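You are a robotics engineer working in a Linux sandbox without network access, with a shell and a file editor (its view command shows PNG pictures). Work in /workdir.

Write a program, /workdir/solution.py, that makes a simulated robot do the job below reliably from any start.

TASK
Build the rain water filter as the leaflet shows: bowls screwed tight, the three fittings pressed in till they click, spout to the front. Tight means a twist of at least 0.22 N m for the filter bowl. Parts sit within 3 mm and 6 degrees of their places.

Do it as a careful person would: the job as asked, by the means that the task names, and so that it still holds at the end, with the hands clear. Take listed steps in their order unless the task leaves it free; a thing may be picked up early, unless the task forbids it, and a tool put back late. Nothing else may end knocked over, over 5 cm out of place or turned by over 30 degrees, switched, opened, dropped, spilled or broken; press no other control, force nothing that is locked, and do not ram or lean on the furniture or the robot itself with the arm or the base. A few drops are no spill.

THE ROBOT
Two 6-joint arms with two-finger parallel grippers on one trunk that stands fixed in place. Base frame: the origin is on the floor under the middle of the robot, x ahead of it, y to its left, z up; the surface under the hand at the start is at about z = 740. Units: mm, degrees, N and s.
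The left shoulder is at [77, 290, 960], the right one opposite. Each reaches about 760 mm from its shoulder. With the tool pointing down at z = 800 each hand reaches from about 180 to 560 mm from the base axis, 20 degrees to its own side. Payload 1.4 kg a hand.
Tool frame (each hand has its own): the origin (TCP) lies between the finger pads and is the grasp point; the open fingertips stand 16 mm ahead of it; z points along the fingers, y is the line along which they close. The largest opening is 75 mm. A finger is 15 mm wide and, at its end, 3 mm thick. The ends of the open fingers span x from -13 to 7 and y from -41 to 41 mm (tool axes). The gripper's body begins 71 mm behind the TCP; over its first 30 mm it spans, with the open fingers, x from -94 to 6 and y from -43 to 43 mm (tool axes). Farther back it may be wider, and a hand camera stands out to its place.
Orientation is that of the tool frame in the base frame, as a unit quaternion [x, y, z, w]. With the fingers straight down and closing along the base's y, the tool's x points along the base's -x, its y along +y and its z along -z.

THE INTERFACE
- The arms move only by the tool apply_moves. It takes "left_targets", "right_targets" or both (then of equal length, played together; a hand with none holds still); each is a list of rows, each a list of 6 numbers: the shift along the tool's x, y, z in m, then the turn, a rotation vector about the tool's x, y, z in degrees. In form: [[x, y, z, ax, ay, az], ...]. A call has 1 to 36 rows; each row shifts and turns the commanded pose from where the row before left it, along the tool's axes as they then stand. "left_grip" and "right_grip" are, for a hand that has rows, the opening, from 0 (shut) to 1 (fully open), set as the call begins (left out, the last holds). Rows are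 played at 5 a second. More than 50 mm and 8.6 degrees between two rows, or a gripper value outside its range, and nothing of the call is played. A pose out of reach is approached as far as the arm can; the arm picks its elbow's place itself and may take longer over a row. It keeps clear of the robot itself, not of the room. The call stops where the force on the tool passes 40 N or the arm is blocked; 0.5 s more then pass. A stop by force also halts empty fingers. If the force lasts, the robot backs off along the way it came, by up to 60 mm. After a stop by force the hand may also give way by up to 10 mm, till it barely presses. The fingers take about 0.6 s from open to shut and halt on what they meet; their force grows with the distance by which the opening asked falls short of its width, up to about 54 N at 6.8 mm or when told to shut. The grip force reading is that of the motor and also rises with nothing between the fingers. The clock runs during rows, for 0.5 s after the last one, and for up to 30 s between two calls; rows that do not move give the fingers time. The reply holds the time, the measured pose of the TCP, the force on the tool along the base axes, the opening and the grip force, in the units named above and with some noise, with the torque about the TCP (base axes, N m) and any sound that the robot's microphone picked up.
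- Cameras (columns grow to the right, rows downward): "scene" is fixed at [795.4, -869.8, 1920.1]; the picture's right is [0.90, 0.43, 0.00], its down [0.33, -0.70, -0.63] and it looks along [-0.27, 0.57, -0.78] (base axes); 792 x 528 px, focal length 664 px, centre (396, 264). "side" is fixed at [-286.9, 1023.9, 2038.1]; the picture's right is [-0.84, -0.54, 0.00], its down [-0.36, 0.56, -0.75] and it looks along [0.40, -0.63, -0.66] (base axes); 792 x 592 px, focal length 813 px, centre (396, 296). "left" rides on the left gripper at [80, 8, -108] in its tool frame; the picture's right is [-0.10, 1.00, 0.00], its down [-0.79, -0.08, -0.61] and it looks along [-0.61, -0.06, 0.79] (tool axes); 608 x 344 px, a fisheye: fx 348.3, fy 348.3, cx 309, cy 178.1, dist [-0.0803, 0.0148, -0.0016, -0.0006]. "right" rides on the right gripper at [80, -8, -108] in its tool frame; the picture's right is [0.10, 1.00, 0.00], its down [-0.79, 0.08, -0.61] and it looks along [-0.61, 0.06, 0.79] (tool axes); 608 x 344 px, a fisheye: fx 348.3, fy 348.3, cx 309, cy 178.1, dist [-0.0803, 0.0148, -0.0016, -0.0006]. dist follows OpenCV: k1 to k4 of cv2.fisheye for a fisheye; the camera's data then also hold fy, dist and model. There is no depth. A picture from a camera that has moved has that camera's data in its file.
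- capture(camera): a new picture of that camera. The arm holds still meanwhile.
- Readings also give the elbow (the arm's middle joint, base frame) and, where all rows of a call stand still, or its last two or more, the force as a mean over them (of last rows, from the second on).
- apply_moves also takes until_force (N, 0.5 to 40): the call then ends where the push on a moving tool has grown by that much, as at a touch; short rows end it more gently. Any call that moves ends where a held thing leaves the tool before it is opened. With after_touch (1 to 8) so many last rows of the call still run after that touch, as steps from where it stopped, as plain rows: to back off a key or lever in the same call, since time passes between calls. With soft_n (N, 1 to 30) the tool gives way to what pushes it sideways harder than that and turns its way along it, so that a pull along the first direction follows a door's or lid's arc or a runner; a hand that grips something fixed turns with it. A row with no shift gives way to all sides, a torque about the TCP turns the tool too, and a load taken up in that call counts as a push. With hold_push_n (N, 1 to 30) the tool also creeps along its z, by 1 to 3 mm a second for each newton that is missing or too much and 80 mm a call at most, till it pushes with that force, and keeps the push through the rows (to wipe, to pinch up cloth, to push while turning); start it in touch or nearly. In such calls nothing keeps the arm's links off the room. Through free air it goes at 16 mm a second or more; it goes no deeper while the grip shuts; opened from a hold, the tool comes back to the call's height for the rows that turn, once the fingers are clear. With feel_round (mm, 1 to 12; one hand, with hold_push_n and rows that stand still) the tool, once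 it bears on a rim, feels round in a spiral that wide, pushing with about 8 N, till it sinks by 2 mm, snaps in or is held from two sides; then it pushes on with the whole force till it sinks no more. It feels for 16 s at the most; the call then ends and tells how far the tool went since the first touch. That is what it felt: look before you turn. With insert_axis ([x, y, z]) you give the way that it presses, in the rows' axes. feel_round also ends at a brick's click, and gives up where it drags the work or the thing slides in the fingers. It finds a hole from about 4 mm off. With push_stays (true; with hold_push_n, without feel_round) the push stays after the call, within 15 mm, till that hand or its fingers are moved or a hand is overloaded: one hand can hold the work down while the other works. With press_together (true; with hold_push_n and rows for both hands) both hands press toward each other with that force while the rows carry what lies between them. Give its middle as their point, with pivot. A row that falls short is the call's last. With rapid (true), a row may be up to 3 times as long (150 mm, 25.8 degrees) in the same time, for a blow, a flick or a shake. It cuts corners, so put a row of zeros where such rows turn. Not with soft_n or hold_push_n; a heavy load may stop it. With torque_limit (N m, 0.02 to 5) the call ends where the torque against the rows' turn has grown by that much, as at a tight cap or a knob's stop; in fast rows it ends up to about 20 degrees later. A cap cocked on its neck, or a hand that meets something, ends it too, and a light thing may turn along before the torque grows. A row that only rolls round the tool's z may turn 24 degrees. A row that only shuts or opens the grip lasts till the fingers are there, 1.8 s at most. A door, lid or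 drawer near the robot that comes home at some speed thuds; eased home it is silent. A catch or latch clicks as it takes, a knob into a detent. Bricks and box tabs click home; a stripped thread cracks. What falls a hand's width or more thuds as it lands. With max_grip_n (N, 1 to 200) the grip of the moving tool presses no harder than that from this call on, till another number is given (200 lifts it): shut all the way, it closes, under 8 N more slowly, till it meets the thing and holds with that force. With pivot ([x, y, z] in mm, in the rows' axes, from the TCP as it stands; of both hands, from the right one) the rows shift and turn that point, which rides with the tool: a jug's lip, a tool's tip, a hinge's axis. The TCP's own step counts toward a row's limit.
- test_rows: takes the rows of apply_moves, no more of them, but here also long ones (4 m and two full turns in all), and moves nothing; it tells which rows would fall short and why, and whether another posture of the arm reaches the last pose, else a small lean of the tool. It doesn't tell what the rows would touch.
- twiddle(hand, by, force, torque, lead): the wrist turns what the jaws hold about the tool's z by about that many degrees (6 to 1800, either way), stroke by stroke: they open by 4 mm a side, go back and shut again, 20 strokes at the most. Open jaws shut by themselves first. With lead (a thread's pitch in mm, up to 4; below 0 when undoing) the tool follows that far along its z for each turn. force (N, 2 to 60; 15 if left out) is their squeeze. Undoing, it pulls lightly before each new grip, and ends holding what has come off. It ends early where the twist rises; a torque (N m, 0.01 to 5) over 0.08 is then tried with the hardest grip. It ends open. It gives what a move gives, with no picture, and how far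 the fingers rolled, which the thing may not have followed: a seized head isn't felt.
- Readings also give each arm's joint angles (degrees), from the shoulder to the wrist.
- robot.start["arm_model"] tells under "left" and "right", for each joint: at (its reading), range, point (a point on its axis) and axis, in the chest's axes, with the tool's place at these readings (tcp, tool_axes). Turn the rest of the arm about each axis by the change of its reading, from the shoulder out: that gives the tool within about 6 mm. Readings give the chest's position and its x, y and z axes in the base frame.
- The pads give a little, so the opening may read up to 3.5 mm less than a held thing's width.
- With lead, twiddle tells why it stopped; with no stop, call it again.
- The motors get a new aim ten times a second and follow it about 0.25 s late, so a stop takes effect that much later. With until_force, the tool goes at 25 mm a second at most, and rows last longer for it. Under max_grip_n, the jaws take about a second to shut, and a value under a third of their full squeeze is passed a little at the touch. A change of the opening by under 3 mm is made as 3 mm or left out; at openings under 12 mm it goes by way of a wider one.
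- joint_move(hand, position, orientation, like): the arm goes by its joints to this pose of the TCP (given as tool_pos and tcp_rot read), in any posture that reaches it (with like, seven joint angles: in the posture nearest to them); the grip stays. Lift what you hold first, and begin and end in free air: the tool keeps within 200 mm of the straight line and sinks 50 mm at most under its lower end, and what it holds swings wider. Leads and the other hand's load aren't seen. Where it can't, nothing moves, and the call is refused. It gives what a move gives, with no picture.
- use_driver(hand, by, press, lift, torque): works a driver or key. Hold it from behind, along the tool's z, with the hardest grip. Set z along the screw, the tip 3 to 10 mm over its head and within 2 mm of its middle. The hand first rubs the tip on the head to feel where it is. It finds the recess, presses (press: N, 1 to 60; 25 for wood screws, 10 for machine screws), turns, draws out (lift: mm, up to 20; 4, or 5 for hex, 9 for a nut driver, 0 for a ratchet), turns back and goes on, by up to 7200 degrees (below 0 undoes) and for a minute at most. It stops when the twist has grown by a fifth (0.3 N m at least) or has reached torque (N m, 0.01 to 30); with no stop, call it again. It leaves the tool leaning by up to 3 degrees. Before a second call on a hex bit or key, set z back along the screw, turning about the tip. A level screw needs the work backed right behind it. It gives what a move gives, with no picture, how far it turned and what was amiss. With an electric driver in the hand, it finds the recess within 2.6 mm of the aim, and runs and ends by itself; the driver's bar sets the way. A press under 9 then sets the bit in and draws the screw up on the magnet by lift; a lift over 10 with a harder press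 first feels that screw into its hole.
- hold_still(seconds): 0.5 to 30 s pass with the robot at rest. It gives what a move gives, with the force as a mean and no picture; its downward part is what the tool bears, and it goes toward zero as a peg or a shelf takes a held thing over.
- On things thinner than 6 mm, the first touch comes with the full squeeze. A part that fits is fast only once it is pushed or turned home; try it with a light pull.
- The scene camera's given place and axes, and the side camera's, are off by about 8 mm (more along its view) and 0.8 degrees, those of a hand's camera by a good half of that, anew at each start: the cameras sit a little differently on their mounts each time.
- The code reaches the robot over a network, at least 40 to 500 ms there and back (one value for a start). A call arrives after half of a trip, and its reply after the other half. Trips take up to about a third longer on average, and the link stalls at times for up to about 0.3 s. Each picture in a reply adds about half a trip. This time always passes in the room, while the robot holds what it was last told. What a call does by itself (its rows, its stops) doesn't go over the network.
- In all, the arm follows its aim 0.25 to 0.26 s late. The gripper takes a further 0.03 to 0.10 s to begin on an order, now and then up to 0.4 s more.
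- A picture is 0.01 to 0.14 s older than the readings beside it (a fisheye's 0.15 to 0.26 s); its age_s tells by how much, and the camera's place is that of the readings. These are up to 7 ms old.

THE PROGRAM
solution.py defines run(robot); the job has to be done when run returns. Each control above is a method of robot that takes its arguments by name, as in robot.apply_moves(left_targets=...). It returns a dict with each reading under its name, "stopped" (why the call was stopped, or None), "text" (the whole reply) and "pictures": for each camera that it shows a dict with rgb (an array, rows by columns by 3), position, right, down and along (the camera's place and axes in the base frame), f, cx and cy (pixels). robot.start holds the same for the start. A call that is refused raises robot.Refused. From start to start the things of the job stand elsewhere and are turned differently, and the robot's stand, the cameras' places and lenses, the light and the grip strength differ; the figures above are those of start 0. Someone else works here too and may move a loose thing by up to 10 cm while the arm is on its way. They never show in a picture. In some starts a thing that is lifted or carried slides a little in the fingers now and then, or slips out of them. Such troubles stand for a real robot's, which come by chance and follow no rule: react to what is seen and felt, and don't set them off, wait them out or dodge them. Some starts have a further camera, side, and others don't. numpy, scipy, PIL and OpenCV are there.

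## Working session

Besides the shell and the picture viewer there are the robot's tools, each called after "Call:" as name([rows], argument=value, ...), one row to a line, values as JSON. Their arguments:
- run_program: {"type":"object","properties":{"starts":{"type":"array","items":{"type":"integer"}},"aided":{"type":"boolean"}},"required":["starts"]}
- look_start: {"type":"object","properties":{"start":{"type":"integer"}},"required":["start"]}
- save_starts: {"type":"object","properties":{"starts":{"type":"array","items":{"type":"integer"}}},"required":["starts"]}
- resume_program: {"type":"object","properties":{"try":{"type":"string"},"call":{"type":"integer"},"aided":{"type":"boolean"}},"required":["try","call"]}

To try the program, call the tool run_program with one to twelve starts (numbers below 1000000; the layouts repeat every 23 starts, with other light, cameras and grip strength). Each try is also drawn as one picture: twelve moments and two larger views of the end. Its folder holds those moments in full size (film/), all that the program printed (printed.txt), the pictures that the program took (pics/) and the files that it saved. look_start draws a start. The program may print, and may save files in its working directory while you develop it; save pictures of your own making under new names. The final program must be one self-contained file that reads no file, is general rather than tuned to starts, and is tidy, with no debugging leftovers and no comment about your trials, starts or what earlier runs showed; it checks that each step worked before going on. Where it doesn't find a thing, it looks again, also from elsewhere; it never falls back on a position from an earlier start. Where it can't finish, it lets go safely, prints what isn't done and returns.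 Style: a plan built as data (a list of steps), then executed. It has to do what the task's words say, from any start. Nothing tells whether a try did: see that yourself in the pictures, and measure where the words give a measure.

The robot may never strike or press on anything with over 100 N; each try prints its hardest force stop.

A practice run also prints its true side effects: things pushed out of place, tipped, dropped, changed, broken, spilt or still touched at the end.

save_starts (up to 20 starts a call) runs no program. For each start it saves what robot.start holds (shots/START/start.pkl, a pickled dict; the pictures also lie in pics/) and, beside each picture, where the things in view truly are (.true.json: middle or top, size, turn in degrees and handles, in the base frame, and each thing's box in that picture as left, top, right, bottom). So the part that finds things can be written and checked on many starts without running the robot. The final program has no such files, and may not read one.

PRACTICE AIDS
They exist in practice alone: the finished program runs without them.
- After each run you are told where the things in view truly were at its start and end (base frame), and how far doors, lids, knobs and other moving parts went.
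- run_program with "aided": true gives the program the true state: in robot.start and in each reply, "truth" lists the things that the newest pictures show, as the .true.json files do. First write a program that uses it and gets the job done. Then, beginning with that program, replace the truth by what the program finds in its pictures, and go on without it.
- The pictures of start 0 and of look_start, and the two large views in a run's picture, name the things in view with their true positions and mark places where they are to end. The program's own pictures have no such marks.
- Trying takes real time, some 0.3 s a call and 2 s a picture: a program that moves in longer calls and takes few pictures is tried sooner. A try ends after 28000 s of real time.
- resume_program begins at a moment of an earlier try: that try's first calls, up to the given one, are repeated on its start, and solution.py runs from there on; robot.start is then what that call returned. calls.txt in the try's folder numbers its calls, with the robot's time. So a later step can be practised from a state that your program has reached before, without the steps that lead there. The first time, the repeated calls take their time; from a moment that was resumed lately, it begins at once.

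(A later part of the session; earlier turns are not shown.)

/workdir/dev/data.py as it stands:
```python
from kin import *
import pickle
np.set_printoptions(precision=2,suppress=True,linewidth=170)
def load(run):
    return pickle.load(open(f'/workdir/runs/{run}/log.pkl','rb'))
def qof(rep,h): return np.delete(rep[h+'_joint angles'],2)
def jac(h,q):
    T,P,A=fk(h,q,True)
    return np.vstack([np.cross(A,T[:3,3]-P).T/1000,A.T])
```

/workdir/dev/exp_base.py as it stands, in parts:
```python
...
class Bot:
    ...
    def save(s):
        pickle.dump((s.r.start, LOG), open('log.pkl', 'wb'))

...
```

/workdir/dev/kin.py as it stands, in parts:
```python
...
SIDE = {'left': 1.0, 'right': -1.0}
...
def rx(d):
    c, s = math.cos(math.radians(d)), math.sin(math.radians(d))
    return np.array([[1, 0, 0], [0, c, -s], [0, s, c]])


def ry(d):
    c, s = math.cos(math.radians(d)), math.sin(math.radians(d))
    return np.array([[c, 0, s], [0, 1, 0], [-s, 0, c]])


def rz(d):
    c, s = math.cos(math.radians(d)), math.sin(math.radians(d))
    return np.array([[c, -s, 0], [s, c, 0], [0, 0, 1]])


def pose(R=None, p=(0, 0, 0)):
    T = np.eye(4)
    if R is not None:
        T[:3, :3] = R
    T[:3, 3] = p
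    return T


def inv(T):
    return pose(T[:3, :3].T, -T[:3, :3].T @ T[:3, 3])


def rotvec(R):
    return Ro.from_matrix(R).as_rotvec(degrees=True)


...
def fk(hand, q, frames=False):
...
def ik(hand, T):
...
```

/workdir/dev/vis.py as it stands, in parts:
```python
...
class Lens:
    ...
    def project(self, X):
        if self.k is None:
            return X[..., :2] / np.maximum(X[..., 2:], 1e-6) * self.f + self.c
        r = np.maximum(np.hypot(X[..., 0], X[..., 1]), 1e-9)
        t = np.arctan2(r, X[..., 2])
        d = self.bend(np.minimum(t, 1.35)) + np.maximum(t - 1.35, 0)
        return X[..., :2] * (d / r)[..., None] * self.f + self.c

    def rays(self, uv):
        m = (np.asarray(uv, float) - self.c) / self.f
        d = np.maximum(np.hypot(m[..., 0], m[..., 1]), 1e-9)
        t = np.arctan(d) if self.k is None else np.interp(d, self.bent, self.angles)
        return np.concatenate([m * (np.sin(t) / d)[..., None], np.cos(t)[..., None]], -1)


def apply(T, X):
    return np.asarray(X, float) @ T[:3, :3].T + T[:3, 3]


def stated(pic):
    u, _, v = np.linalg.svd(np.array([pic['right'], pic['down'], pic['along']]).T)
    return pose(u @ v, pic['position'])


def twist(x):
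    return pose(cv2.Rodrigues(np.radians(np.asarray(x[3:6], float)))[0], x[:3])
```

View /workdir/v/a.png

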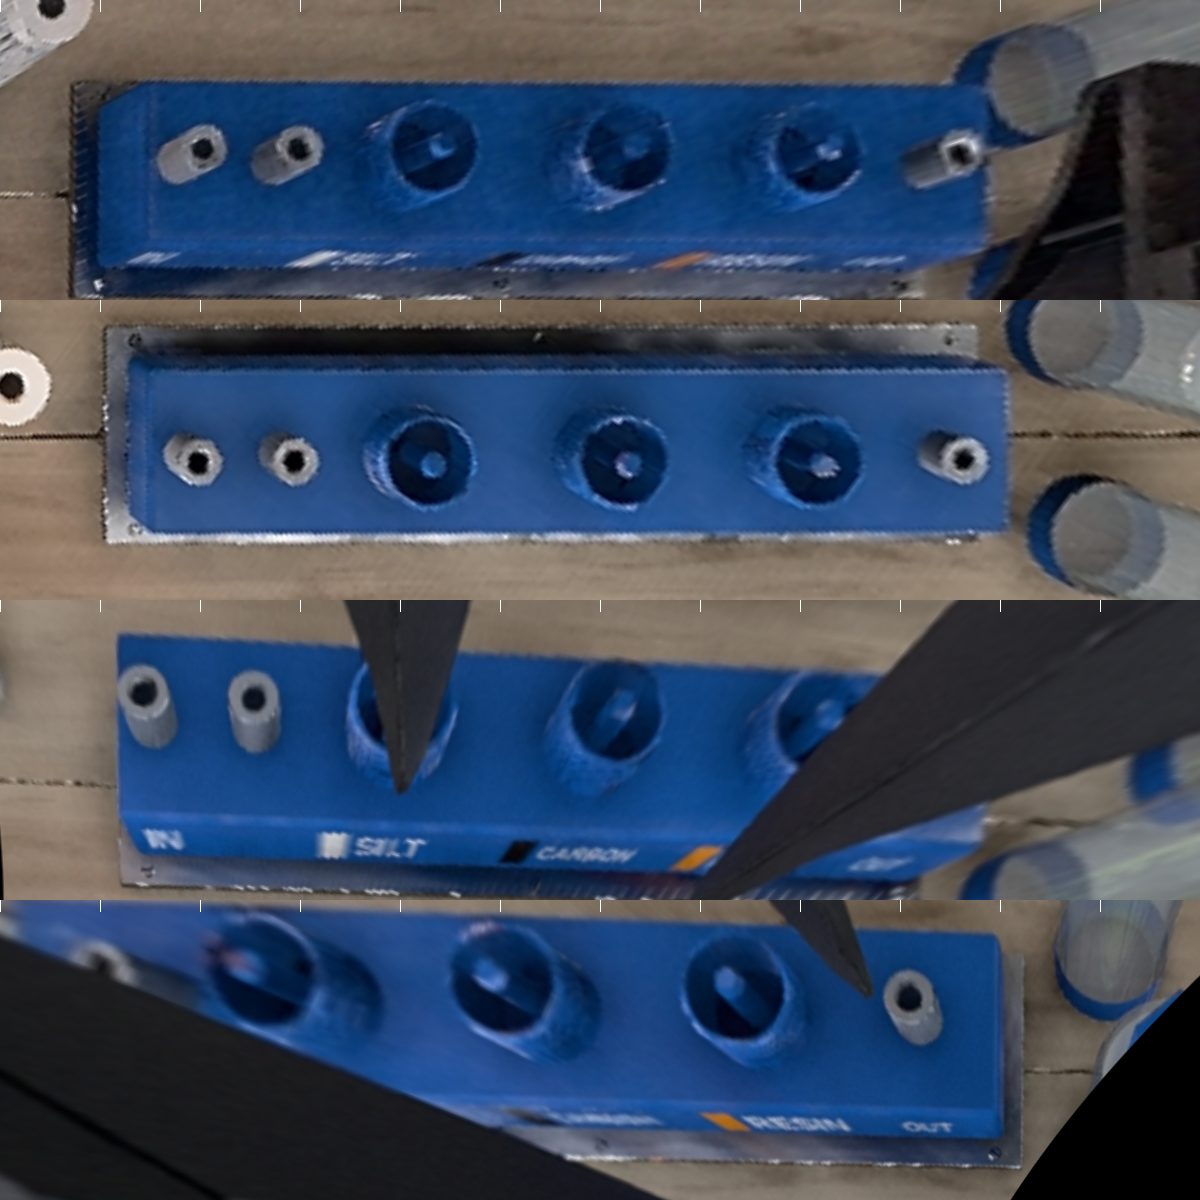

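```bash
cd /workdir/dev; cat >> vis.py <<'E'


class Solid:
    """A convex piece of a thing, with its colour."""

    def __init__(self, colour, points):
        self.colour = colour
        self.points = np.asarray(points, float)
        hull = ConvexHull(self.points)
        _, first, face = np.unique(np.round(hull.equations, 3) + 0.0, axis=0, return_index=True, return_inverse=True)
        face = face.ravel()
        self.normals, self.offsets = hull.equations[first, :3], hull.equations[first, 3]
        edges = [(*np.delete(tri, k), face[i], face[j])
                 for i, tri in enumerate(hull.simplices) for k, j in enumerate(hull.neighbors[i])
                 if face[i] < face[j]]
        self.edges = np.array(edges)
        self.middle = self.points.mean(0)
        self.radius = np.linalg.norm(self.points - self.middle, axis=1).max()

    def hit(self, eye, rays):
        """Distance along each ray to the piece; infinite where the ray misses it."""
        out = np.full(len(rays), np.inf)
        to = self.middle - eye
        near = np.nonzero(to @ to - (rays @ to) ** 2 < self.radius ** 2)[0]
        if len(near):
            slope = rays[near] @ self.normals.T
            t = -(self.normals @ eye + self.offsets) / np.where(np.abs(slope) < 1e-9, 1e-9, slope)
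            enter = np.where(slope < 0, t, 0).max(1)
            leave = np.where(slope >= 0, t, np.inf).min(1)
            out[near] = np.where(enter < leave, enter, np.inf)
        return out

    def outline(self, eye, spacing):
        """Points and directions along the piece's silhouette as seen from the eye."""
        facing = self.normals @ eye + self.offsets > 0
        e = self.edges[facing[self.edges[:, 2]] != facing[self.edges[:, 3]]]
        if not len(e):
            return np.zeros((0, 3)), np.zeros((0, 3))
        a, d = self.points[e[:, 0]], self.points[e[:, 1]] - self.points[e[:, 0]]
        length = np.linalg.norm(d, axis=1)
        ends = np.cumsum(length)
        s = np.arange(spacing / 2, ends[-1], spacing)
        k = np.searchsorted(ends, s)
        P = a[k] + d[k] * (1 - (ends[k] - s) / length[k])[:, None]
        out = np.cross(d[k], P - eye)
        out /= np.linalg.norm(out, axis=1)[:, None] + 1e-9
        return P, out * np.sign(np.sum(out * (P - self.middle), 1))[:, None]


def prism(colour, r, z0, z1, n=28, top=None, at=(0, 0), turn=0.0):
    a = np.radians(np.arange(n) * 360 / n + turn)
    ring = np.c_[np.cos(a), np.sin(a)] * (1 if n < 12 else 1 + (math.pi / n) ** 2 / 3)
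    return Solid(colour, [[*(p * rr + at), z] for rr, z in ((r, z0), (r if top is None else top, z1)) for p in ring])


def box(colour, xs, ys, zs):
    return Solid(colour, [[x, y, z] for x in xs for y in ys for z in zs])


def first_hit(scene, rays):
    """For rays from the camera and a scene of (solids, pose in the camera): the nearest piece and its distance."""
    pieces, dist = [], [np.full(len(rays), 1e8)]
    for solids, T in scene:
        eye, local = inv(T)[:3, 3], rays @ T[:3, :3]
        for s in solids:
            pieces.append(s)
            dist.append(s.hit(eye, local))
    dist = np.array(dist)
    return [None] + pieces, dist.argmin(0), dist.min(0)


def contour(lens, solids, T, others=(), spacing=3.0, gap=2.0):
    """The visible colour borders of a thing at pose T in the camera: points (own frame), picture normals, piece."""
    eye = inv(T)[:3, 3]
    P, O, K = [np.zeros((0, 3))], [np.zeros((0, 3))], [np.zeros(0, int)]
    for k, s in enumerate(solids):
        if s.colour:
            p, o = s.outline(eye, spacing * np.linalg.norm(s.middle - eye) / lens.f[0])
            P.append(p), O.append(o), K.append(np.full(len(p), k))
    P, O, K = np.vstack(P), np.vstack(O), np.concatenate(K)
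    X = apply(T, P)
    uv = lens.project(X)
    along = lens.project(X + np.cross(O @ T[:3, :3].T, X / np.linalg.norm(X, axis=1)[:, None]) * 0.1) - uv
    n = np.c_[along[:, 1], -along[:, 0]]
    n /= np.linalg.norm(n, axis=1)[:, None] + 1e-12
    n *= np.sign(np.sum(n * (lens.project(apply(T, P + 0.1 * O)) - uv), 1))[:, None]
    keep = np.nonzero((uv > 4).all(1) & (uv < (lens.w - 5, lens.h - 5)).all(1))[0]
    P, K, uv, n = P[keep], K[keep], uv[keep], n[keep]
    pieces, which, _ = first_hit([(solids, T), *others], lens.rays(np.vstack([uv - 0.5 * n, uv - gap * n, uv + gap * n, uv + 0.5 * n])))
    colours = np.array([p.colour if p else 'table' for p in pieces])
    which = which.reshape(4, -1)
    own = colours[K + 1]
    keep = (which[0] == K + 1) & (colours[which[1]] == own) & (colours[which[2]] != own) & (colours[which[2]] == colours[which[3]])
    return P[keep], n[keep], K[keep], colours[which[2]][keep]


def sample(image, uv):
    return cv2.remap(image, uv[..., 0].astype(np.float32), uv[..., 1].astype(np.float32), cv2.INTER_LINEAR, borderMode=cv2.BORDER_REPLICATE)


def step(x, a, b):
    return np.clip((x - a) / (b - a), 0, 1).astype(np.float32)
E
cat > fit1.py <<'E'
from data import *
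from vis import *
from PIL import Image
from scipy.optimize import least_squares
import sys
class Shot:
    def __init__(s,pic,mask):
        s.lens=Lens(pic);s.T0=stated(pic);s.T=s.T0.copy();s.rgb=pic['rgb'];s.mask=mask
        im=cv2.GaussianBlur(pic['rgb'].astype('f4'),(0,0),0.7)
        mx,mn=im.max(2),im.min(2)
        t=np.median(im[(~mask)&(mx-mn<.35*mx)&(im[...,0]>im[...,2])][::7],0)
        s.im=im*(np.array([.62,.57,.5])/t).astype('f4')
        s.raw=(pic['rgb']*(np.array([.62,.57,.5])/t)).astype('f4')
        r,g,b=np.moveaxis(s.im,2,0)
        blue=step((b-r)/(b+r+.02),.22,.42)
        s.maps={'blue':blue,'grey':(1-blue)*step(g,.15,.3),'orange':step((r-b)/(r+b),.3,.6),'black':step(b,.3,.18),'white':step(r,.3,.55),'hole':step(g,.33,.2),'red':step((r-g)/(r+g),.3,.45)}
def measure(sh,colour,uv,n,R,gamma=1.0):
    s=np.arange(-R-4,R+4.01,.5)
    t=np.c_[-n[:,1],n[:,0]]
    pts=uv[:,None]+s[None,:,None]*n[:,None]
    m=sample(sh.maps[colour],pts)
    bad=sample(sh.mask.astype('f4'),pts)>0
    c=np.cumsum(m,1)
    resp=(2*c[:,5:-5]-c[:,:-10]-c[:,10:])/5
    cb=np.cumsum(bad,1);resp[(cb[:,10:]-cb[:,:-10])>0]=0
    ss=s[5:-5]+.25
    k=np.argmax(resp*(1-.4*(ss/(R+1))**2),1);off=ss[k];q=resp[np.arange(len(k)),k]
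    for it in range(2):
        s2=np.arange(-3,3.01,.5)
        pts=(uv+off[:,None]*n)[:,None]+s2[None,:,None]*n[:,None]
        p=sum(sample(sh.raw,pts+a*t[:,None]) for a in(-1,0,1))/3
        p=np.maximum(p,0)**gamma
        ci,co=p[:,:2].mean(1),p[:,-2:].mean(1);d=ci-co
        al=np.einsum('nsk,nk->ns',p-co[:,None],d)/(np.sum(d*d,1)+1e-6)[:,None]
        off=off+np.clip(al[:,2:-2].sum(1)*.5-2.25,-1.5,1.5)
    return off,(q>.4)&(abs(off)<R+1)
names='hx hy top bev base yA yB yC pr pz hr hz yo yk yw sw s0 s1'.split()
G0=np.array([40,212,30,2,2,190,143,-188,11,44,5.5,43,-92,3,98,7,9,23.])
def manifold(G):
    hx,hy,top,bev,base,yA,yB,yC,pr,pz,hr,hz,yo,yk,yw,sw,s0,s1=G
    body=Solid('blue',[[sx*(hx-a),sy*(hy-b),z] for sx in(1,-1) for sy in(1,-1) for a,b,z in((0,bev,base),(bev,0,base),(0,bev,top-bev),(bev,0,top-bev),(bev,bev,top))])
    S=[body]+[prism('grey',pr,top-1,pz,at=(0,y)) for y in(yA,yB,yC)]+[prism('hole',hr,pz,pz+.05,at=(0,y),n=16) for y in(yA,yB,yC)]
    S+=[box(c,(-hx-.05,-hx),(y-sw,y+sw),(s0,s1)) for c,y in(('orange',yo),('black',yk),('white',yw))]
    S+=[prism('blue',23,top-1,top+14,at=(0,y)) for y in(78,-17,-112)]
    return S
def shots(run,h):
    st,L=load(run)
    out=[];pics=[(r['pictures'][h],qof(L[i-1][1],h),ik(h,c[h])) for i,(k,r,c) in enumerate(L) if k=='snap '+h]
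    med=np.percentile(np.array([p[0]['rgb'].max(2) for p in pics]),80,axis=0)
    mask=cv2.dilate((med<95).astype('u1'),np.ones((7,7)))>0
    for p,q,qc in pics:
        s=Shot(p,mask);s.q=q;s.qc=qc;s.hand=h;out.append(s)
    return st,out
def coarse(sh,S,M):
    best=None
    hh,ww=86,152
    uv=np.dstack(np.meshgrid(np.arange(-25,ww+25)*4+1.5,np.arange(-25,hh+25)*4+1.5)).reshape(-1,2)
    obs=cv2.resize((2*sh.maps['blue']-1)*(~sh.mask),(ww,hh),interpolation=cv2.INTER_AREA).astype('f4')
    for roll in(-6,-3,0,3,6):
        T=sh.T@pose(rz(roll))
        m=np.isfinite(S[0].hit((inv(M)@T)[:3,3],sh.lens.rays(uv)@(inv(M)@T)[:3,:3].T)).reshape(hh+50,ww+50).astype('f4')
        c=cv2.matchTemplate(m,obs,cv2.TM_CCORR)
        j,i=np.unravel_index(c.argmax(),c.shape)
        if best is None or c.max()>best[0]: best=(c.max(),T,(i-25)*4,(j-25)*4)
    _,T,du,dv=best
    sh.T=T@pose(ry(math.degrees(du/348))@rx(-math.degrees(dv/348)))
def observe(sh,S,M,R,gamma=1.0):
    T=inv(sh.T)@M
    P,n,K,_=contour(sh.lens,S,T,spacing=4)
    uv=sh.lens.project(apply(T,P));off=np.zeros(len(P));ok=np.zeros(len(P),bool)
    for k in set(K):
        if k>9: continue
        i=K==k;off[i],ok[i]=measure(sh,S[k].colour,uv[i],n[i],R if k==0 else min(R,8),gamma)
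    return P[ok],n[ok],(uv+off[:,None]*n)[ok],K[ok]
def refine(sh,S,M,Rs=(25,15,10,6,3,2)):
    for R in Rs:
        P,n,uv,K=observe(sh,S,M,R)
        if len(P)<20: sh.n=0;return
        W=apply(M,P);T=sh.T
        f=lambda x:np.r_[np.sum((sh.lens.project(apply(inv(T@twist(x)),W))-uv)*n,1),x[:3]*.02*R,x[3:]*.02]
        r=least_squares(f,np.zeros(6),loss='cauchy',f_scale=R/4)
        sh.T=T@twist(r.x)
    sh.n=np.sum(abs(r.fun[:-6])<1);sh.res=np.median(abs(r.fun[:-6]));sh.nk=len(set(K[abs(r.fun[:-6])<1]))
def draw(sh,things,scale=1):
    im=cv2.resize(sh.rgb,None,fx=scale,fy=scale,interpolation=cv2.INTER_CUBIC)
    for S,M in things:
        T=inv(sh.T)@M
        P,n,K,_=contour(sh.lens,S,T,spacing=3)
        for u,v in (sh.lens.project(apply(T,P))+.5)*scale-.5: cv2.circle(im,(int(round(u)),int(round(v))),0 if scale<2 else 1,(255,255,0),-1)
    return im
def tile(ims,cols,out='/workdir/v/a.png'):
    ims=list(ims)+[0*ims[0]]*(-len(ims)%cols)
    Image.fromarray(np.vstack([np.hstack(ims[i:i+cols]) for i in range(0,len(ims),cols)])).save(out)
if __name__=='__main__':
    S=manifold(G0);M=pose(None,(490,-85,740))
    st,sh=shots('005_start13','right')
    for s in sh:
        coarse(s,S,M);refine(s,S,M);d=inv(s.T0)@s.T
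        print(s.n,s.nk,round(s.res,2),s.T[:3,3]-s.T0[:3,3],rotvec(d[:3,:3]))
    tile([draw(s,[(S,M)]) for s in sh[:9]],3)
E
time python3 fit1.py
```

```text
77 4 0.67 [ 48.28 -18.17 -35.17] [0.94 6.04 0.47]
148 2 0.13 [15.16 19.65 -4.24] [ 1.17 -4.22 -3.34]
162 2 0.13 [16.56  6.46  5.57] [4.89 4.66 2.9 ]
150 5 0.28 [  8.34 -11.14   2.19] [3.75 3.03 2.83]
180 7 0.22 [ 12.72 -12.77  -1.32] [ 2.57 -0.44 -3.3 ]
175 7 0.32 [ 15.1  -12.89  -5.75] [3.01 4.02 1.46]
126 1 0.15 [ 0.48  8.81 -8.62] [2.5  1.22 0.79]
203 9 0.18 [19.81 -4.76  9.37] [ 5.63 -2.45 -1.81]
183 1 0.09 [ 6.22  2.29 -2.67] [4.07 0.61 0.18]
78 2 0.1 [ 5.21  6.78 -1.77] [3.74 1.88 0.6 ]
192 2 0.23 [-13.19  -6.61 -14.93] [-1.04  2.11 -0.16]
116 2 0.19 [24.04 20.51 27.99] [ 6.16 -5.83 -6.69]
114 3 0.52 [62.22 35.59  5.11] [ 9.77 -5.84 -2.82]
171 2 0.22 [14.04  2.52 -0.78] [4.61 1.73 0.32]
161 4 0.32 [20.98 -0.72 -8.19] [1.24 6.43 3.85]
94 2 0.14 [64.3  13.38 17.88] [13.99  8.18 10.5 ]
130 3 0.26 [ 85.16 -19.25  48.94] [ 15.03  -2.3  -11.02]
111 3 0.14 [  7.75   8.37 -16.93] [0.19 3.81 0.85]
204 6 0.28 [ 15.23  -2.28 -10.67] [ 2.16 -2.8  -1.84]
111 5 0.48 [ 41.28 -49.01 -15.66] [ 5.    7.55 -2.37]
162 4 0.12 [-11.93  46.44   4.55] [ 7.73 -4.93  0.52]
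155 4 0.19 [ 15.75 -25.52  -3.14] [2.75 4.39 1.85]
214 7 0.23 [11.5  -4.97 -2.69] [ 3.56 -1.34 -1.98]
167 3 0.26 [54.05 10.94 -6.48] [ 2.49 11.86 12.18]
172 3 0.13 [7.33 5.78 0.31] [ 3.77 -1.   -1.92]
129 6 0.55 [ 34.27 -41.25 -11.18] [ 5.44  5.72 -0.78]
213 6 0.22 [17.01  1.63  1.09] [ 5.3   1.15 -0.37]
154 8 0.3 [  6.3  -17.84   9.78] [ 2.68 -0.37 -4.96]
204 7 0.24 [12.85  5.02  0.26] [ 5.06  0.81 -0.28]
124 2 0.32 [-17.05  -1.3  -19.7 ] [-0.36  3.06  0.52]
real	0m7.206s
user	0m9.337s
sys	0m0.407s
```

View /workdir/v/a.png

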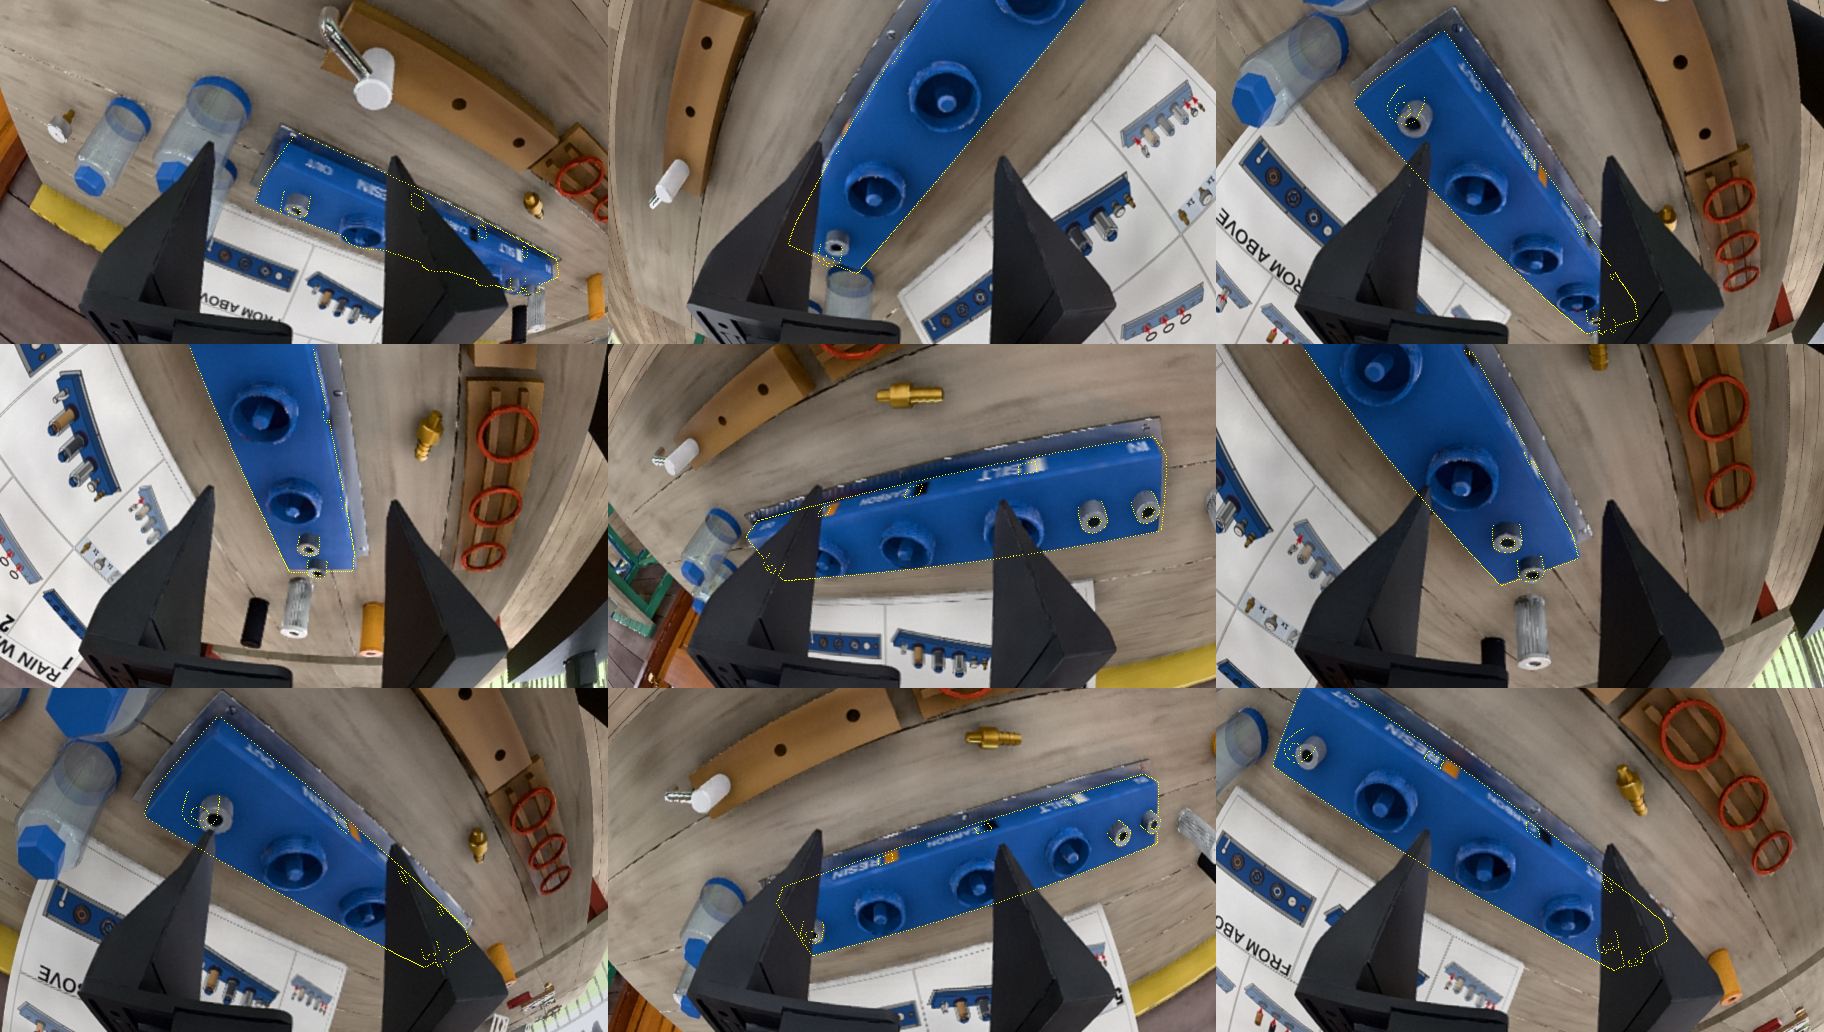

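```bash
cd /workdir/dev; cat > fit2.py <<'E'
from fit1 import *
import scipy.sparse as sp
def bary(S,P,K):
    A=np.zeros(len(P),int);B=A.copy();t=np.zeros(len(P));base=np.cumsum([0]+[len(s.points) for s in S])
    for k in set(K):
        i=np.nonzero(K==k)[0];s=S[k];a=s.points[s.edges[:,0]];d=s.points[s.edges[:,1]]-a
        tt=np.clip(np.einsum('nek,ek->ne',P[i,None]-a,d)/(d*d).sum(1),0,1)
        e=np.linalg.norm(a+tt[...,None]*d-P[i,None],axis=2).argmin(1)
        A[i]=s.edges[e,0]+base[k];B[i]=s.edges[e,1]+base[k];t[i]=tt[np.arange(len(i)),e]
    return A,B,t
def verts(S): return np.vstack([s.points for s in S])
def ridge(sh,uv,n,R):
    s=np.arange(-R-7,R+7.01,.5)
    pts=uv[:,None]+s[None,:,None]*n[:,None]
    m=sample(sh.maps['red'],pts);bad=sample(sh.mask.astype('f4'),pts).max(1)>0
    sm=cv2.GaussianBlur(m,(0,0),3,sigmaY=.01)
    k=np.argmax(sm*(1-.5*(s/(R+7))**2),1)
    w=m*(abs(s[None]-s[k][:,None])<9)
    off=(w*s).sum(1)/(w.sum(1)+1e-6)
    return off,(sm.max(1)>.5)&~bad&(abs(off)<R+1)
def ring_obs(sh,c,R):
    a=np.radians(np.arange(0,360,8));e=np.c_[np.cos(a),np.sin(a),0*a];P=c+26.25*e;Ti=inv(sh.T)
    uv=sh.lens.project(apply(Ti,P));t=sh.lens.project(apply(Ti,P+np.c_[-e[:,1],e[:,0],0*a]*.1))-uv
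    n=np.c_[t[:,1],-t[:,0]]/np.linalg.norm(t,axis=1)[:,None]
    off,ok=ridge(sh,uv,n,R);ok&=(uv>12).all(1)&(uv<(595,331)).all(1)
    return P[ok],n[ok],(uv+off[:,None]*n)[ok]
PLATE=box('',(-52,52),(-218,218),(0,2))
def gather(sh,S,M,truth,R,gamma):
    T=inv(sh.T)@M
    P,n,K,out=contour(sh.lens,S,T,[([PLATE],T)],spacing=4)
    uv=sh.lens.project(apply(T,P));off=np.zeros(len(P));ok=np.zeros(len(P),bool)
    for k in set(K):
        if k>9: continue
        i=K==k;off[i],ok[i]=measure(sh,S[k].colour,uv[i],n[i],R if k==0 else min(R,10),gamma)
    ok&=~((K==0)&(P[:,2]<5))&~((K>0)&(K<4)&(out!='blue'))
    sh.o=(*bary(S,P[ok],K[ok]),n[ok],(uv+off[:,None]*n)[ok],K[ok])
    W=[];
    for j,t in enumerate(truth):
        c=np.array(t['centre'])
        if t['name']=='rubber seal':
            c[2]=758.6;w=ring_obs(sh,c,R)
        elif t['name'] in('carbon cartridge','resin cartridge'):
            col='black' if t['name'][0]=='c' else 'orange';Tc=inv(sh.T)@pose(None,(c[0],c[1],740))
            P,n,K,out=contour(sh.lens,[prism(col,18,0,82)],Tc,[(S,T)],spacing=4)
            if not len(P):continue
            uv=sh.lens.project(apply(Tc,P));off,ok=measure(sh,col,uv,n,min(R,12),gamma);ok&=P[:,2]>3
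            w=(P[ok]+(c[0],c[1],740),n[ok],(uv+off[:,None]*n)[ok])
        else: continue
        W.append(w+(np.full(len(w[0]),j),))
    sh.w=[np.concatenate(x) for x in zip(*W)]
def mount0(h):
    s=SIDE[h];a=np.array([-.606,-.0625*s,.793]);r=np.array([-.1028*s,1,0]);a/=np.linalg.norm(a);r-=a*(a@r);r/=np.linalg.norm(r)
    return pose(np.array([r,np.cross(a,r),a]).T,(80,8*s,-108))
def resid(sh,T,V,M,dT):
    A,B,t,n,uv,K=sh.o;P=apply(M,V[A]*(1-t[:,None])+V[B]*t[:,None])
    P=np.vstack([P,sh.w[0]+dT[sh.w[3]]]);n=np.vstack([n,sh.w[1]]);uv=np.vstack([uv,sh.w[2]])
    return np.sum((sh.lens.project(apply(inv(T),P))-uv)*n,1)
def solve(SH,G,M,kin,dT,R,sig,freeG):
    # params: G, M(3), kin(2x12), dT, per image 6
    nG=len(G);nT=len(dT);N=nG+3+24+2*nT+6*len(SH)
    V0=verts(manifold(G));dV=[(verts(manifold(G+np.eye(nG)[i]*.01))-V0)/.01 for i in range(nG)]
    dG=np.zeros(nG)
    def cam(s,k,x): return fk(s.hand,s.q+k[:6])@mount0(s.hand)@twist(k[6:])@twist(x)
    for it in range(3):
        H=np.zeros((N,N));g=np.zeros(N);V=V0+np.tensordot(dG,dV,1);Mm=pose(rz(M[2]),(M[0],M[1],740));allr=[]
        for i,s in enumerate(SH):
            hi=int(s.hand=='right');k=kin[hi];T=cam(s,k,s.x);r=resid(s,T,V,Mm,dT);cols=[];J=[]
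            Jc=np.array([(resid(s,T@twist(np.eye(6)[j]*.01),V,Mm,dT)-r)/.01 for j in range(6)]).T
            for j in range(nG): cols.append(j);J.append((resid(s,T,V+dV[j]*.01,Mm,dT)-r)/.01)
            for j in range(3): m=M+np.eye(3)[j]*.01;cols.append(nG+j);J.append((resid(s,T,V,pose(rz(m[2]),(m[0],m[1],740)),dT)-r)/.01)
            for j in range(12):
                d=inv(T)@cam(s,k+np.eye(12)[j]*.01,s.x);cols.append(nG+3+12*hi+j);J.append(Jc@np.r_[d[:3,3],rotvec(d[:3,:3])]/.01)
            for a in range(2):
                e=(resid(s,T,V,Mm,dT+np.eye(3)[a]*.01)-r)/.01;idx=np.r_[np.full(len(s.o[0]),-1),s.w[3]]
                for j in set(s.w[3]): cols.append(nG+27+2*j+a);J.append(e*(idx==j))
            for j in range(6): cols.append(nG+27+2*nT+6*i+j);J.append(Jc[:,j])
            J=np.array(J).T;c=max(R/4,.5);w=1/(1+(r/c)**2)/c**2/4
            H[np.ix_(cols,cols)]+=J.T@(J*w[:,None]);g[cols]+=J.T@(w*r);allr.append(r);s.r=r;s.H=Jc.T@(Jc*w[:,None])
        x=np.r_[G+dG-G0,0,0,M[2],kin.ravel(),dT[:,:2].ravel(),np.concatenate([s.x for s in SH])]
        sg=np.r_[np.where(np.arange(nG)==4,.01,freeG),1e3,1e3,1,np.tile([3]*6+[6]*3+[2]*3,2),np.full(2*nT,.3),np.tile(sig,len(SH))]
        d=-np.linalg.solve(H+np.diag(sg**-2.),g+x/sg**2)
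        dG+=d[:nG];M=M+d[nG:nG+3];kin=kin+d[nG+3:nG+27].reshape(2,12);dT=dT.copy();dT[:,:2]+=d[nG+27:nG+27+2*nT].reshape(-1,2)
        for i,s in enumerate(SH): s.x=s.x+d[nG+27+2*nT+6*i:][:6];s.T=cam(s,kin[int(s.hand=='right')],s.x)
    r=np.concatenate(allr);print('R',R,'med',np.median(abs(r)).round(3),len(r),'M',M)
    return G+dG,M,kin,dT
if __name__=='__main__':
    run=sys.argv[1];M=np.array([float(sys.argv[2]),float(sys.argv[3]),0]);gamma=float(sys.argv[4])
    st,SH=shots(run,'right');SH+=shots(run,'left')[1];truth=st['truth']
    G=G0.copy();kin=np.zeros((2,12));dT=np.zeros((len(truth),3))
    for s in SH: s.x=np.zeros(6);coarse(s,manifold(G),pose(None,(M[0],M[1],740)))
    for R,sig,fg in((25,(2,2,2,1,1,1),.1),(20,(2,2,2,1,1,1),.5),(15,(3,3,3,1,1,1),2),(12,(3,3,3,1,1,1),5),(10,(3,3,3,1,1,1),5),(8,(3,3,3,1,1,1),5),(5,(5,5,5,2,2,2),5),(3,(5,5,5,2,2,2),5),(2,(5,5,5,2,2,2),5)):
        S=manifold(G)
        for s in SH: gather(s,S,pose(rz(M[2]),(M[0],M[1],740)),truth,R,gamma)
        G,M,kin,dT=solve(SH,G,M,kin,dT,R,sig,fg)
    print({n:round(float(g),2) for n,g in zip(names,G)});print(kin);print('per image std',np.std([s.x for s in SH],0))
    pickle.dump((G,M,[(s.hand,s.q,s.qc,s.T,s.H,np.median(abs(s.r))) for s in SH]),open(f'/workdir/dev/fit_{run}.pkl','wb'))
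    tile([draw(s,[(manifold(G),pose(rz(M[2]),(M[0],M[1],740)))]) for s in SH[::10]],3)
E
export OMP_NUM_THREADS=1 OPENBLAS_NUM_THREADS=1; python3 fit2.py 005_start14 540 -40 1 > /tmp/a.txt & time python3 fit2.py 005_start13 490 -85 1; wait; cat /tmp/a.txt
```

```text
R 25 med 0.982 12756 M [488.96 -85.64  -0.33]
R 20 med 0.586 13865 M [487.61 -85.14  -0.55]
R 15 med 0.386 14269 M [488.04 -88.03  -0.38]
R 12 med 0.304 14799 M [488.59 -89.7   -0.21]
R 10 med 0.286 14960 M [488.65 -89.69  -0.2 ]
R 8 med 0.272 14987 M [488.73 -89.71  -0.2 ]
R 5 med 0.242 15010 M [488.99 -89.59  -0.2 ]
R 3 med 0.226 14836 M [489.01 -89.63  -0.2 ]
R 2 med 0.212 14782 M [489.02 -89.69  -0.21]
{'hx': 41.64, 'hy': 214.03, 'top': 32.41, 'bev': 3.06, 'base': 2.0, 'yA': 196.48, 'yB': 149.42, 'yC': -177.74, 'pr': 10.92, 'pz': 45.46, 'hr': 5.03, 'hz': 43.0, 'yo': -87.42, 'yk': 6.84, 'yw': 102.48, 'sw': 16.11, 's0': 10.0, 's1': 26.04}
[[-0.96  2.65 -2.43  4.03  1.31 -1.28  2.69  9.99  2.41 -0.17  0.67  0.52]
 [-0.39  1.59 -1.62  2.75  0.61 -0.25  1.05 -0.39  3.47  0.37  0.44 -0.14]]
per image std [2.41 2.48 2.14 0.36 0.28 0.28]
R 25 med 0.776 13408 M [538.56 -35.46  -0.65]
R 20 med 0.537 14391 M [537.55 -34.47  -0.82]
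R 15 med 0.424 14992 M [537.74 -37.73  -0.65]
R 12 med 0.324 15450 M [538.37 -39.97  -0.42]
R 10 med 0.296 15492 M [538.55 -40.09  -0.36]
R 8 med 0.278 15486 M [538.69 -40.17  -0.32]
R 5 med 0.245 15287 M [538.93 -39.92  -0.26]
R 3 med 0.227 15115 M [539.02 -39.82  -0.22]
R 2 med 0.212 15031 M [539.01 -39.59  -0.2 ]
{'hx': 41.77, 'hy': 214.32, 'top': 32.44, 'bev': 3.15, 'base': 2.0, 'yA': 196.67, 'yB': 149.68, 'yC': -177.92, 'pr': 10.9, 'pz': 45.6, 'hr': 4.86, 'hz': 43.0, 'yo': -77.31, 'yk': 17.09, 'yw': 112.3, 'sw': 6.46, 's0': 9.5, 's1': 26.58}
[[ 0.8   0.78 -1.01  1.33  2.39 -2.02 -0.13  1.11 -3.97  0.05 -0.6   0.69]
 [ 0.06  0.72 -0.52  0.85  0.92  1.52 -1.45  2.04  2.52 -0.05 -1.03  0.47]]
per image std [1.65 1.7  1.19 0.26 0.35 0.36]
real	0m35.830s
user	0m33.422s
sys	0m1.530s
```

View /workdir/v/a.png

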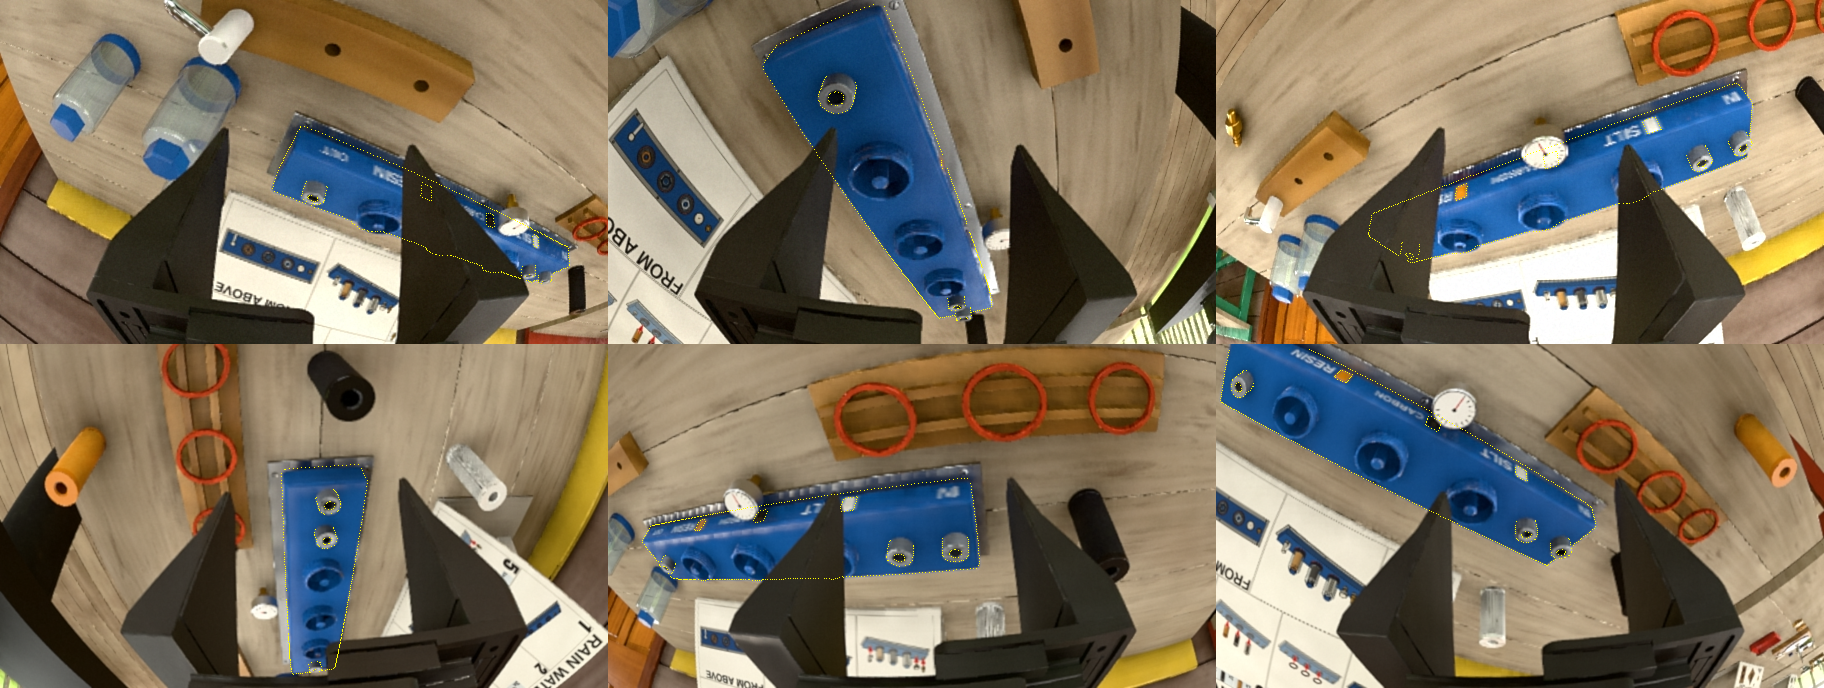

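```bash
cd /workdir/dev; export OMP_NUM_THREADS=1 OPENBLAS_NUM_THREADS=1
sed -i 's/^G0=.*/G0=np.array([42,215,33,3,2,197,150,-178,11,46,5,43,-77.5,17.5,112.5,6.5,9.5,26.5])/; s/for y in(78,-17,-112)/for y in(85,-10,-105)/' fit1.py
sed -i 's/    tile(\[draw/    if 0:tile([draw/' fit2.py
for g in 2.2 1; do (python3 fit2.py 005_start14 540 -40 $g | tail -5 > /tmp/a.txt & python3 fit2.py 005_start13 490 -90 $g | tail -5; wait; cat /tmp/a.txt); done; python3 fit2.py 005_start2 490 -90 1 | tail -5
```

```text
R 2 med 0.214 14745 M [489.23 -89.57  -0.14]
{'hx': 41.63, 'hy': 214.12, 'top': 32.48, 'bev': 2.84, 'base': 2.0, 'yA': 196.56, 'yB': 149.47, 'yC': -177.64, 'pr': 10.68, 'pz': 45.3, 'hr': 5.48, 'hz': 43.0, 'yo': -77.52, 'yk': 17.11, 'yw': 111.99, 'sw': 6.22, 's0': 9.67, 's1': 26.31}
[[-1.01  2.63 -2.42  4.02  1.28 -1.31  2.76 10.08  2.58 -0.12  0.65  0.51]
 [-0.29  1.64 -1.71  2.75  0.78 -0.22  1.01 -0.16  3.34  0.45  0.48 -0.08]]
per image std [2.42 2.51 2.18 0.34 0.29 0.3 ]
R 2 med 0.21 15118 M [539.15 -39.45  -0.15]
{'hx': 41.8, 'hy': 214.31, 'top': 32.34, 'bev': 2.75, 'base': 2.0, 'yA': 196.57, 'yB': 149.59, 'yC': -177.65, 'pr': 10.65, 'pz': 45.37, 'hr': 5.27, 'hz': 43.0, 'yo': -77.23, 'yk': 15.89, 'yw': 112.18, 'sw': 5.96, 's0': 9.79, 's1': 26.49}
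[[ 0.72  0.89 -1.12  1.39  2.26 -2.02 -0.26  1.47 -3.99  0.08 -0.59  0.74]
 [ 0.14  0.57 -0.42  0.82  1.07  1.49 -1.68  2.57  3.26  0.14 -0.95  0.57]]
per image std [1.58 1.59 1.24 0.26 0.32 0.34]
R 2 med 0.206 14725 M [489.02 -89.67  -0.21]
{'hx': 41.61, 'hy': 214.03, 'top': 32.39, 'bev': 3.02, 'base': 2.0, 'yA': 196.51, 'yB': 149.44, 'yC': -177.72, 'pr': 10.91, 'pz': 45.49, 'hr': 5.05, 'hz': 43.0, 'yo': -77.62, 'yk': 16.87, 'yw': 111.93, 'sw': 6.37, 's0': 9.54, 's1': 26.27}
[[-0.96  2.65 -2.43  4.03  1.31 -1.28  2.72  9.99  2.44 -0.17  0.66  0.51]
 [-0.4   1.63 -1.62  2.71  0.59 -0.24  1.14 -0.21  3.2   0.38  0.43 -0.17]]
per image std [2.46 2.46 2.14 0.36 0.27 0.28]
R 2 med 0.21 15011 M [539.04 -39.78  -0.2 ]
{'hx': 41.79, 'hy': 214.47, 'top': 32.52, 'bev': 3.18, 'base': 2.0, 'yA': 196.82, 'yB': 149.88, 'yC': -177.97, 'pr': 10.9, 'pz': 45.65, 'hr': 4.84, 'hz': 43.0, 'yo': -77.23, 'yk': 17.27, 'yw': 112.48, 'sw': 6.47, 's0': 9.57, 's1': 26.65}
[[ 0.79  0.73 -0.98  1.32  2.36 -2.04 -0.09  0.93 -3.89  0.04 -0.6   0.69]
 [ 0.07  0.72 -0.55  0.89  0.95  1.53 -1.44  1.97  2.43 -0.06 -1.03  0.46]]
per image std [1.57 1.69 1.15 0.26 0.32 0.33]
R 2 med 0.207 15345 M [489.29 -89.3   -0.08]
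{'hx': 41.6, 'hy': 213.27, 'top': 32.63, 'bev': 2.98, 'base': 2.0, 'yA': 195.85, 'yB': 149.07, 'yC': -177.02, 'pr': 10.91, 'pz': 45.57, 'hr': 4.86, 'hz': 43.0, 'yo': -77.13, 'yk': 16.84, 'yw': 111.62, 'sw': 6.39, 's0': 9.84, 's1': 26.52}
[[ 0.73 -0.48  1.31 -1.54  1.07 -0.37 -1.68 -1.8  -1.82 -0.65 -0.66  0.19]
 [-0.05 -0.84  1.51 -1.53 -0.75  0.85  1.9   1.52 -2.27 -0.31  0.2   0.05]]
per image std [1.11 1.42 1.07 0.28 0.21 0.25]
```

```bash
cd /workdir/dev; export OMP_NUM_THREADS=1 OPENBLAS_NUM_THREADS=1
cat > fit3.py <<'E'
from fit2 import *
def refit(run,M):
    st,SH=shots(run,'right');SH+=shots(run,'left')[1];truth=st['truth']
    _,_,old=pickle.load(open(f'fit_{run}.pkl','rb'))
    G=np.array([42,215,32.8,3,2,197,150,-178,10.9,45.9,4.9,43,-77.5,17.4,112.5,6.45,9.7,26.6]);S=manifold(G);V=verts(S);M=pose(None,(*M,740));dT=np.zeros((len(truth),3))
    out=[]
    for s,o in zip(SH,old):
        s.T=o[3]
        for R in(3,2):
            gather(s,S,M,truth,R,1.0);T=s.T
            r=least_squares(lambda x:np.r_[resid(s,T@twist(x),V,M,dT),x*.01],np.zeros(6),loss='cauchy',f_scale=.5)
            s.T=T@twist(r.x)
        H=r.jac.T@r.jac/1.0
        out.append((s.hand,s.q,s.qc,s.T,H,np.median(abs(r.fun))))
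    pickle.dump(out,open(f'poses_{run}.pkl','wb'))
    print(run,np.median([o[5] for o in out]),np.median([np.sqrt(np.diag(np.linalg.inv(o[4]))) for o in out],0))
refit('005_start2',(490,-90));refit('005_start13',(490,-90));refit('005_start14',(540,-40))
E
python3 fit3.py
cat > err1.py <<'E'
from fit2 import *
def vec(T): return np.r_[T[:3,3],rotvec(T[:3,:3])]
def grav(h,q):
    T,P,A=fk(h,q,True)
    c=[(P[1]+P[2])/2,(P[2]+P[3])/2,P[4],apply(T,[-44,0,-100])];m=[1.5,1.0,.7,.9];first=[1,2,3,5]
    return np.array([sum(np.cross((c[k]-P[j])/1000,[0,0,-9.81*m[k]])@A[j] for k in range(4) if first[k]>=j) for j in range(6)])
def models(name,h,q,qc,x):
    T=fk(h,q);k=6
    dq=np.zeros(6)
    if 'off' in name: dq=dq+x[k:k+6];k+=6
    if 'grav' in name: dq=dq+np.r_[0,x[k:k+5]]*grav(h,q);k+=5
    if 'lag' in name: dq=dq+x[k:k+6]*np.clip((qc-q)/.3,-1,1);k+=6
    if 'lin' in name: dq=dq+x[k:k+6]*(q-[0,40,80,50,90,0])/50;k+=6
    if 'quad' in name: dq=dq+x[k:k+6]*((q-[0,40,80,50,90,0])/50)**2;k+=6
    T=fk(h,q+dq)
    if 'base' in name:
        T=pose(twist(x[k:k+6])[:3,:3]@T[:3,:3],T[:3,3]+x[k:k+3]);k+=6
    if 'root' in name:
        c=pose(None,(60,300*SIDE[h],920));T=c@twist(x[k:k+6])@inv(c)@T;k+=6
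    return T@mount0(h)@twist(x[:6]),k
if __name__=='__main__':
  for name in ('','off','base','off base','off root','off grav','off lag','off lin','off lin quad','off grav lag','off grav lag lin root'):
    line=[]
    for run in ('005_start2','005_start13','005_start14'):
        O=pickle.load(open(f'poses_{run}.pkl','rb'))
        for h in SIDE:
            D=[o for o in O if o[0]==h and np.sqrt(np.diag(np.linalg.inv(o[4])))[:3].max()<2.5]
            n=models(name,h,D[0][1],D[0][2],np.zeros(99))[1]
            B=pose(None,(0,0,135))
            def f(x):
                return np.r_[np.concatenate([vec(inv(o[3]@B)@models(name,h,o[1],o[2],x)[0]@B)*[1,1,1,4,4,4] for o in D]),x*.05]
            r=least_squares(f,np.zeros(n),loss='soft_l1',max_nfev=12)
            e=r.fun[:-n].reshape(-1,6)
            line.append('%.1f/%.2f'%(np.median(np.linalg.norm(e[:,:3],axis=1)),np.median(np.linalg.norm(e[:,3:],axis=1))/4))
            if name in('off grav lag',):print(len(D),r.x)
    print(name.ljust(25),*line)
E
python3 err1.py
```

```text
005_start2 0.23223111430898674 [0.9  0.92 0.46 0.15 0.15 0.08]
005_start13 0.2147908141755434 [0.85 0.94 0.41 0.17 0.14 0.08]
005_start14 0.20922227850821484 [1.1  1.36 0.55 0.23 0.19 0.12]
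                          2.5/0.73 1.9/1.09 10.2/2.61 5.5/1.92 2.6/1.16 2.8/0.91
off                       2.5/0.36 1.9/0.38 4.1/0.41 3.6/0.40 1.7/0.34 1.9/0.34
base                      1.8/0.20 1.3/0.37 4.5/1.08 4.4/0.79 2.2/0.56 1.8/0.39
off base                  1.5/0.26 1.4/0.25 1.7/0.20 1.2/0.26 1.8/0.27 1.7/0.24
off root                  1.1/0.22 1.2/0.22 1.3/0.24 1.0/0.25 1.6/0.26 1.3/0.29
off grav                  1.9/0.33 1.3/0.35 2.8/0.37 3.2/0.37 2.2/0.35 1.8/0.35
off lag                   2.0/0.35 1.4/0.30 3.4/0.40 3.5/0.35 1.8/0.29 1.2/0.37
off lin                   1.8/0.30 1.2/0.33 2.6/0.41 2.2/0.43 1.8/0.36 1.8/0.34
off lin quad              1.8/0.31 1.3/0.32 2.6/0.41 1.8/0.43 1.9/0.36 1.6/0.32
30 [-0.69 -2.68 -2.54 -0.61 -0.71  0.8   0.66 -1.86 -0.78 -1.78  0.65  0.1   0.11  0.41  0.45  0.03 -0.   -0.14 -0.05 -0.07 -0.06 -0.02 -0.07]
26 [ 0.75  1.8  -4.27 -0.22  0.4  -0.25 -0.14 -1.85  1.79 -1.78 -0.68  1.09  0.1  -0.04  0.58  0.81  0.   -0.15 -0.13 -0.13 -0.04 -0.15 -0.08]
30 [  1.4    8.9    1.25  -0.47   1.24   0.26  -1.13   4.23 -10.13   4.22   1.06  -1.89  -0.13   1.38   0.12  -3.08  -0.    -0.2   -0.14  -0.16  -0.1   -0.04  -0.07]
26 [ 0.12  0.11  1.03  0.19  0.54 -0.18 -0.19  3.06 -9.01  2.9   0.92 -0.13 -0.11  1.37 -0.56 -3.01 -0.   -0.26 -0.13 -0.01 -0.02 -0.17 -0.07]
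29 [-0.02  0.74 -5.19 -0.08 -0.66  1.24  0.77  0.55 -6.89  1.03  2.22 -1.55  0.01  1.16 -0.4  -1.32  0.   -0.21 -0.01  0.03 -0.02 -0.12 -0.07]
25 [-0.36  1.43  2.56 -0.33 -1.39  0.77  0.09  0.65 -2.62  0.87  1.08  0.94 -0.    0.4   0.18 -0.13 -0.   -0.22 -0.08  0.09  0.   -0.1  -0.02]
off grav lag              1.7/0.31 1.1/0.30 2.7/0.41 2.6/0.34 2.1/0.31 1.1/0.37
off grav lag lin root     0.7/0.13 0.8/0.17 1.8/0.29 0.7/0.20 1.6/0.24 1.0/0.23
```

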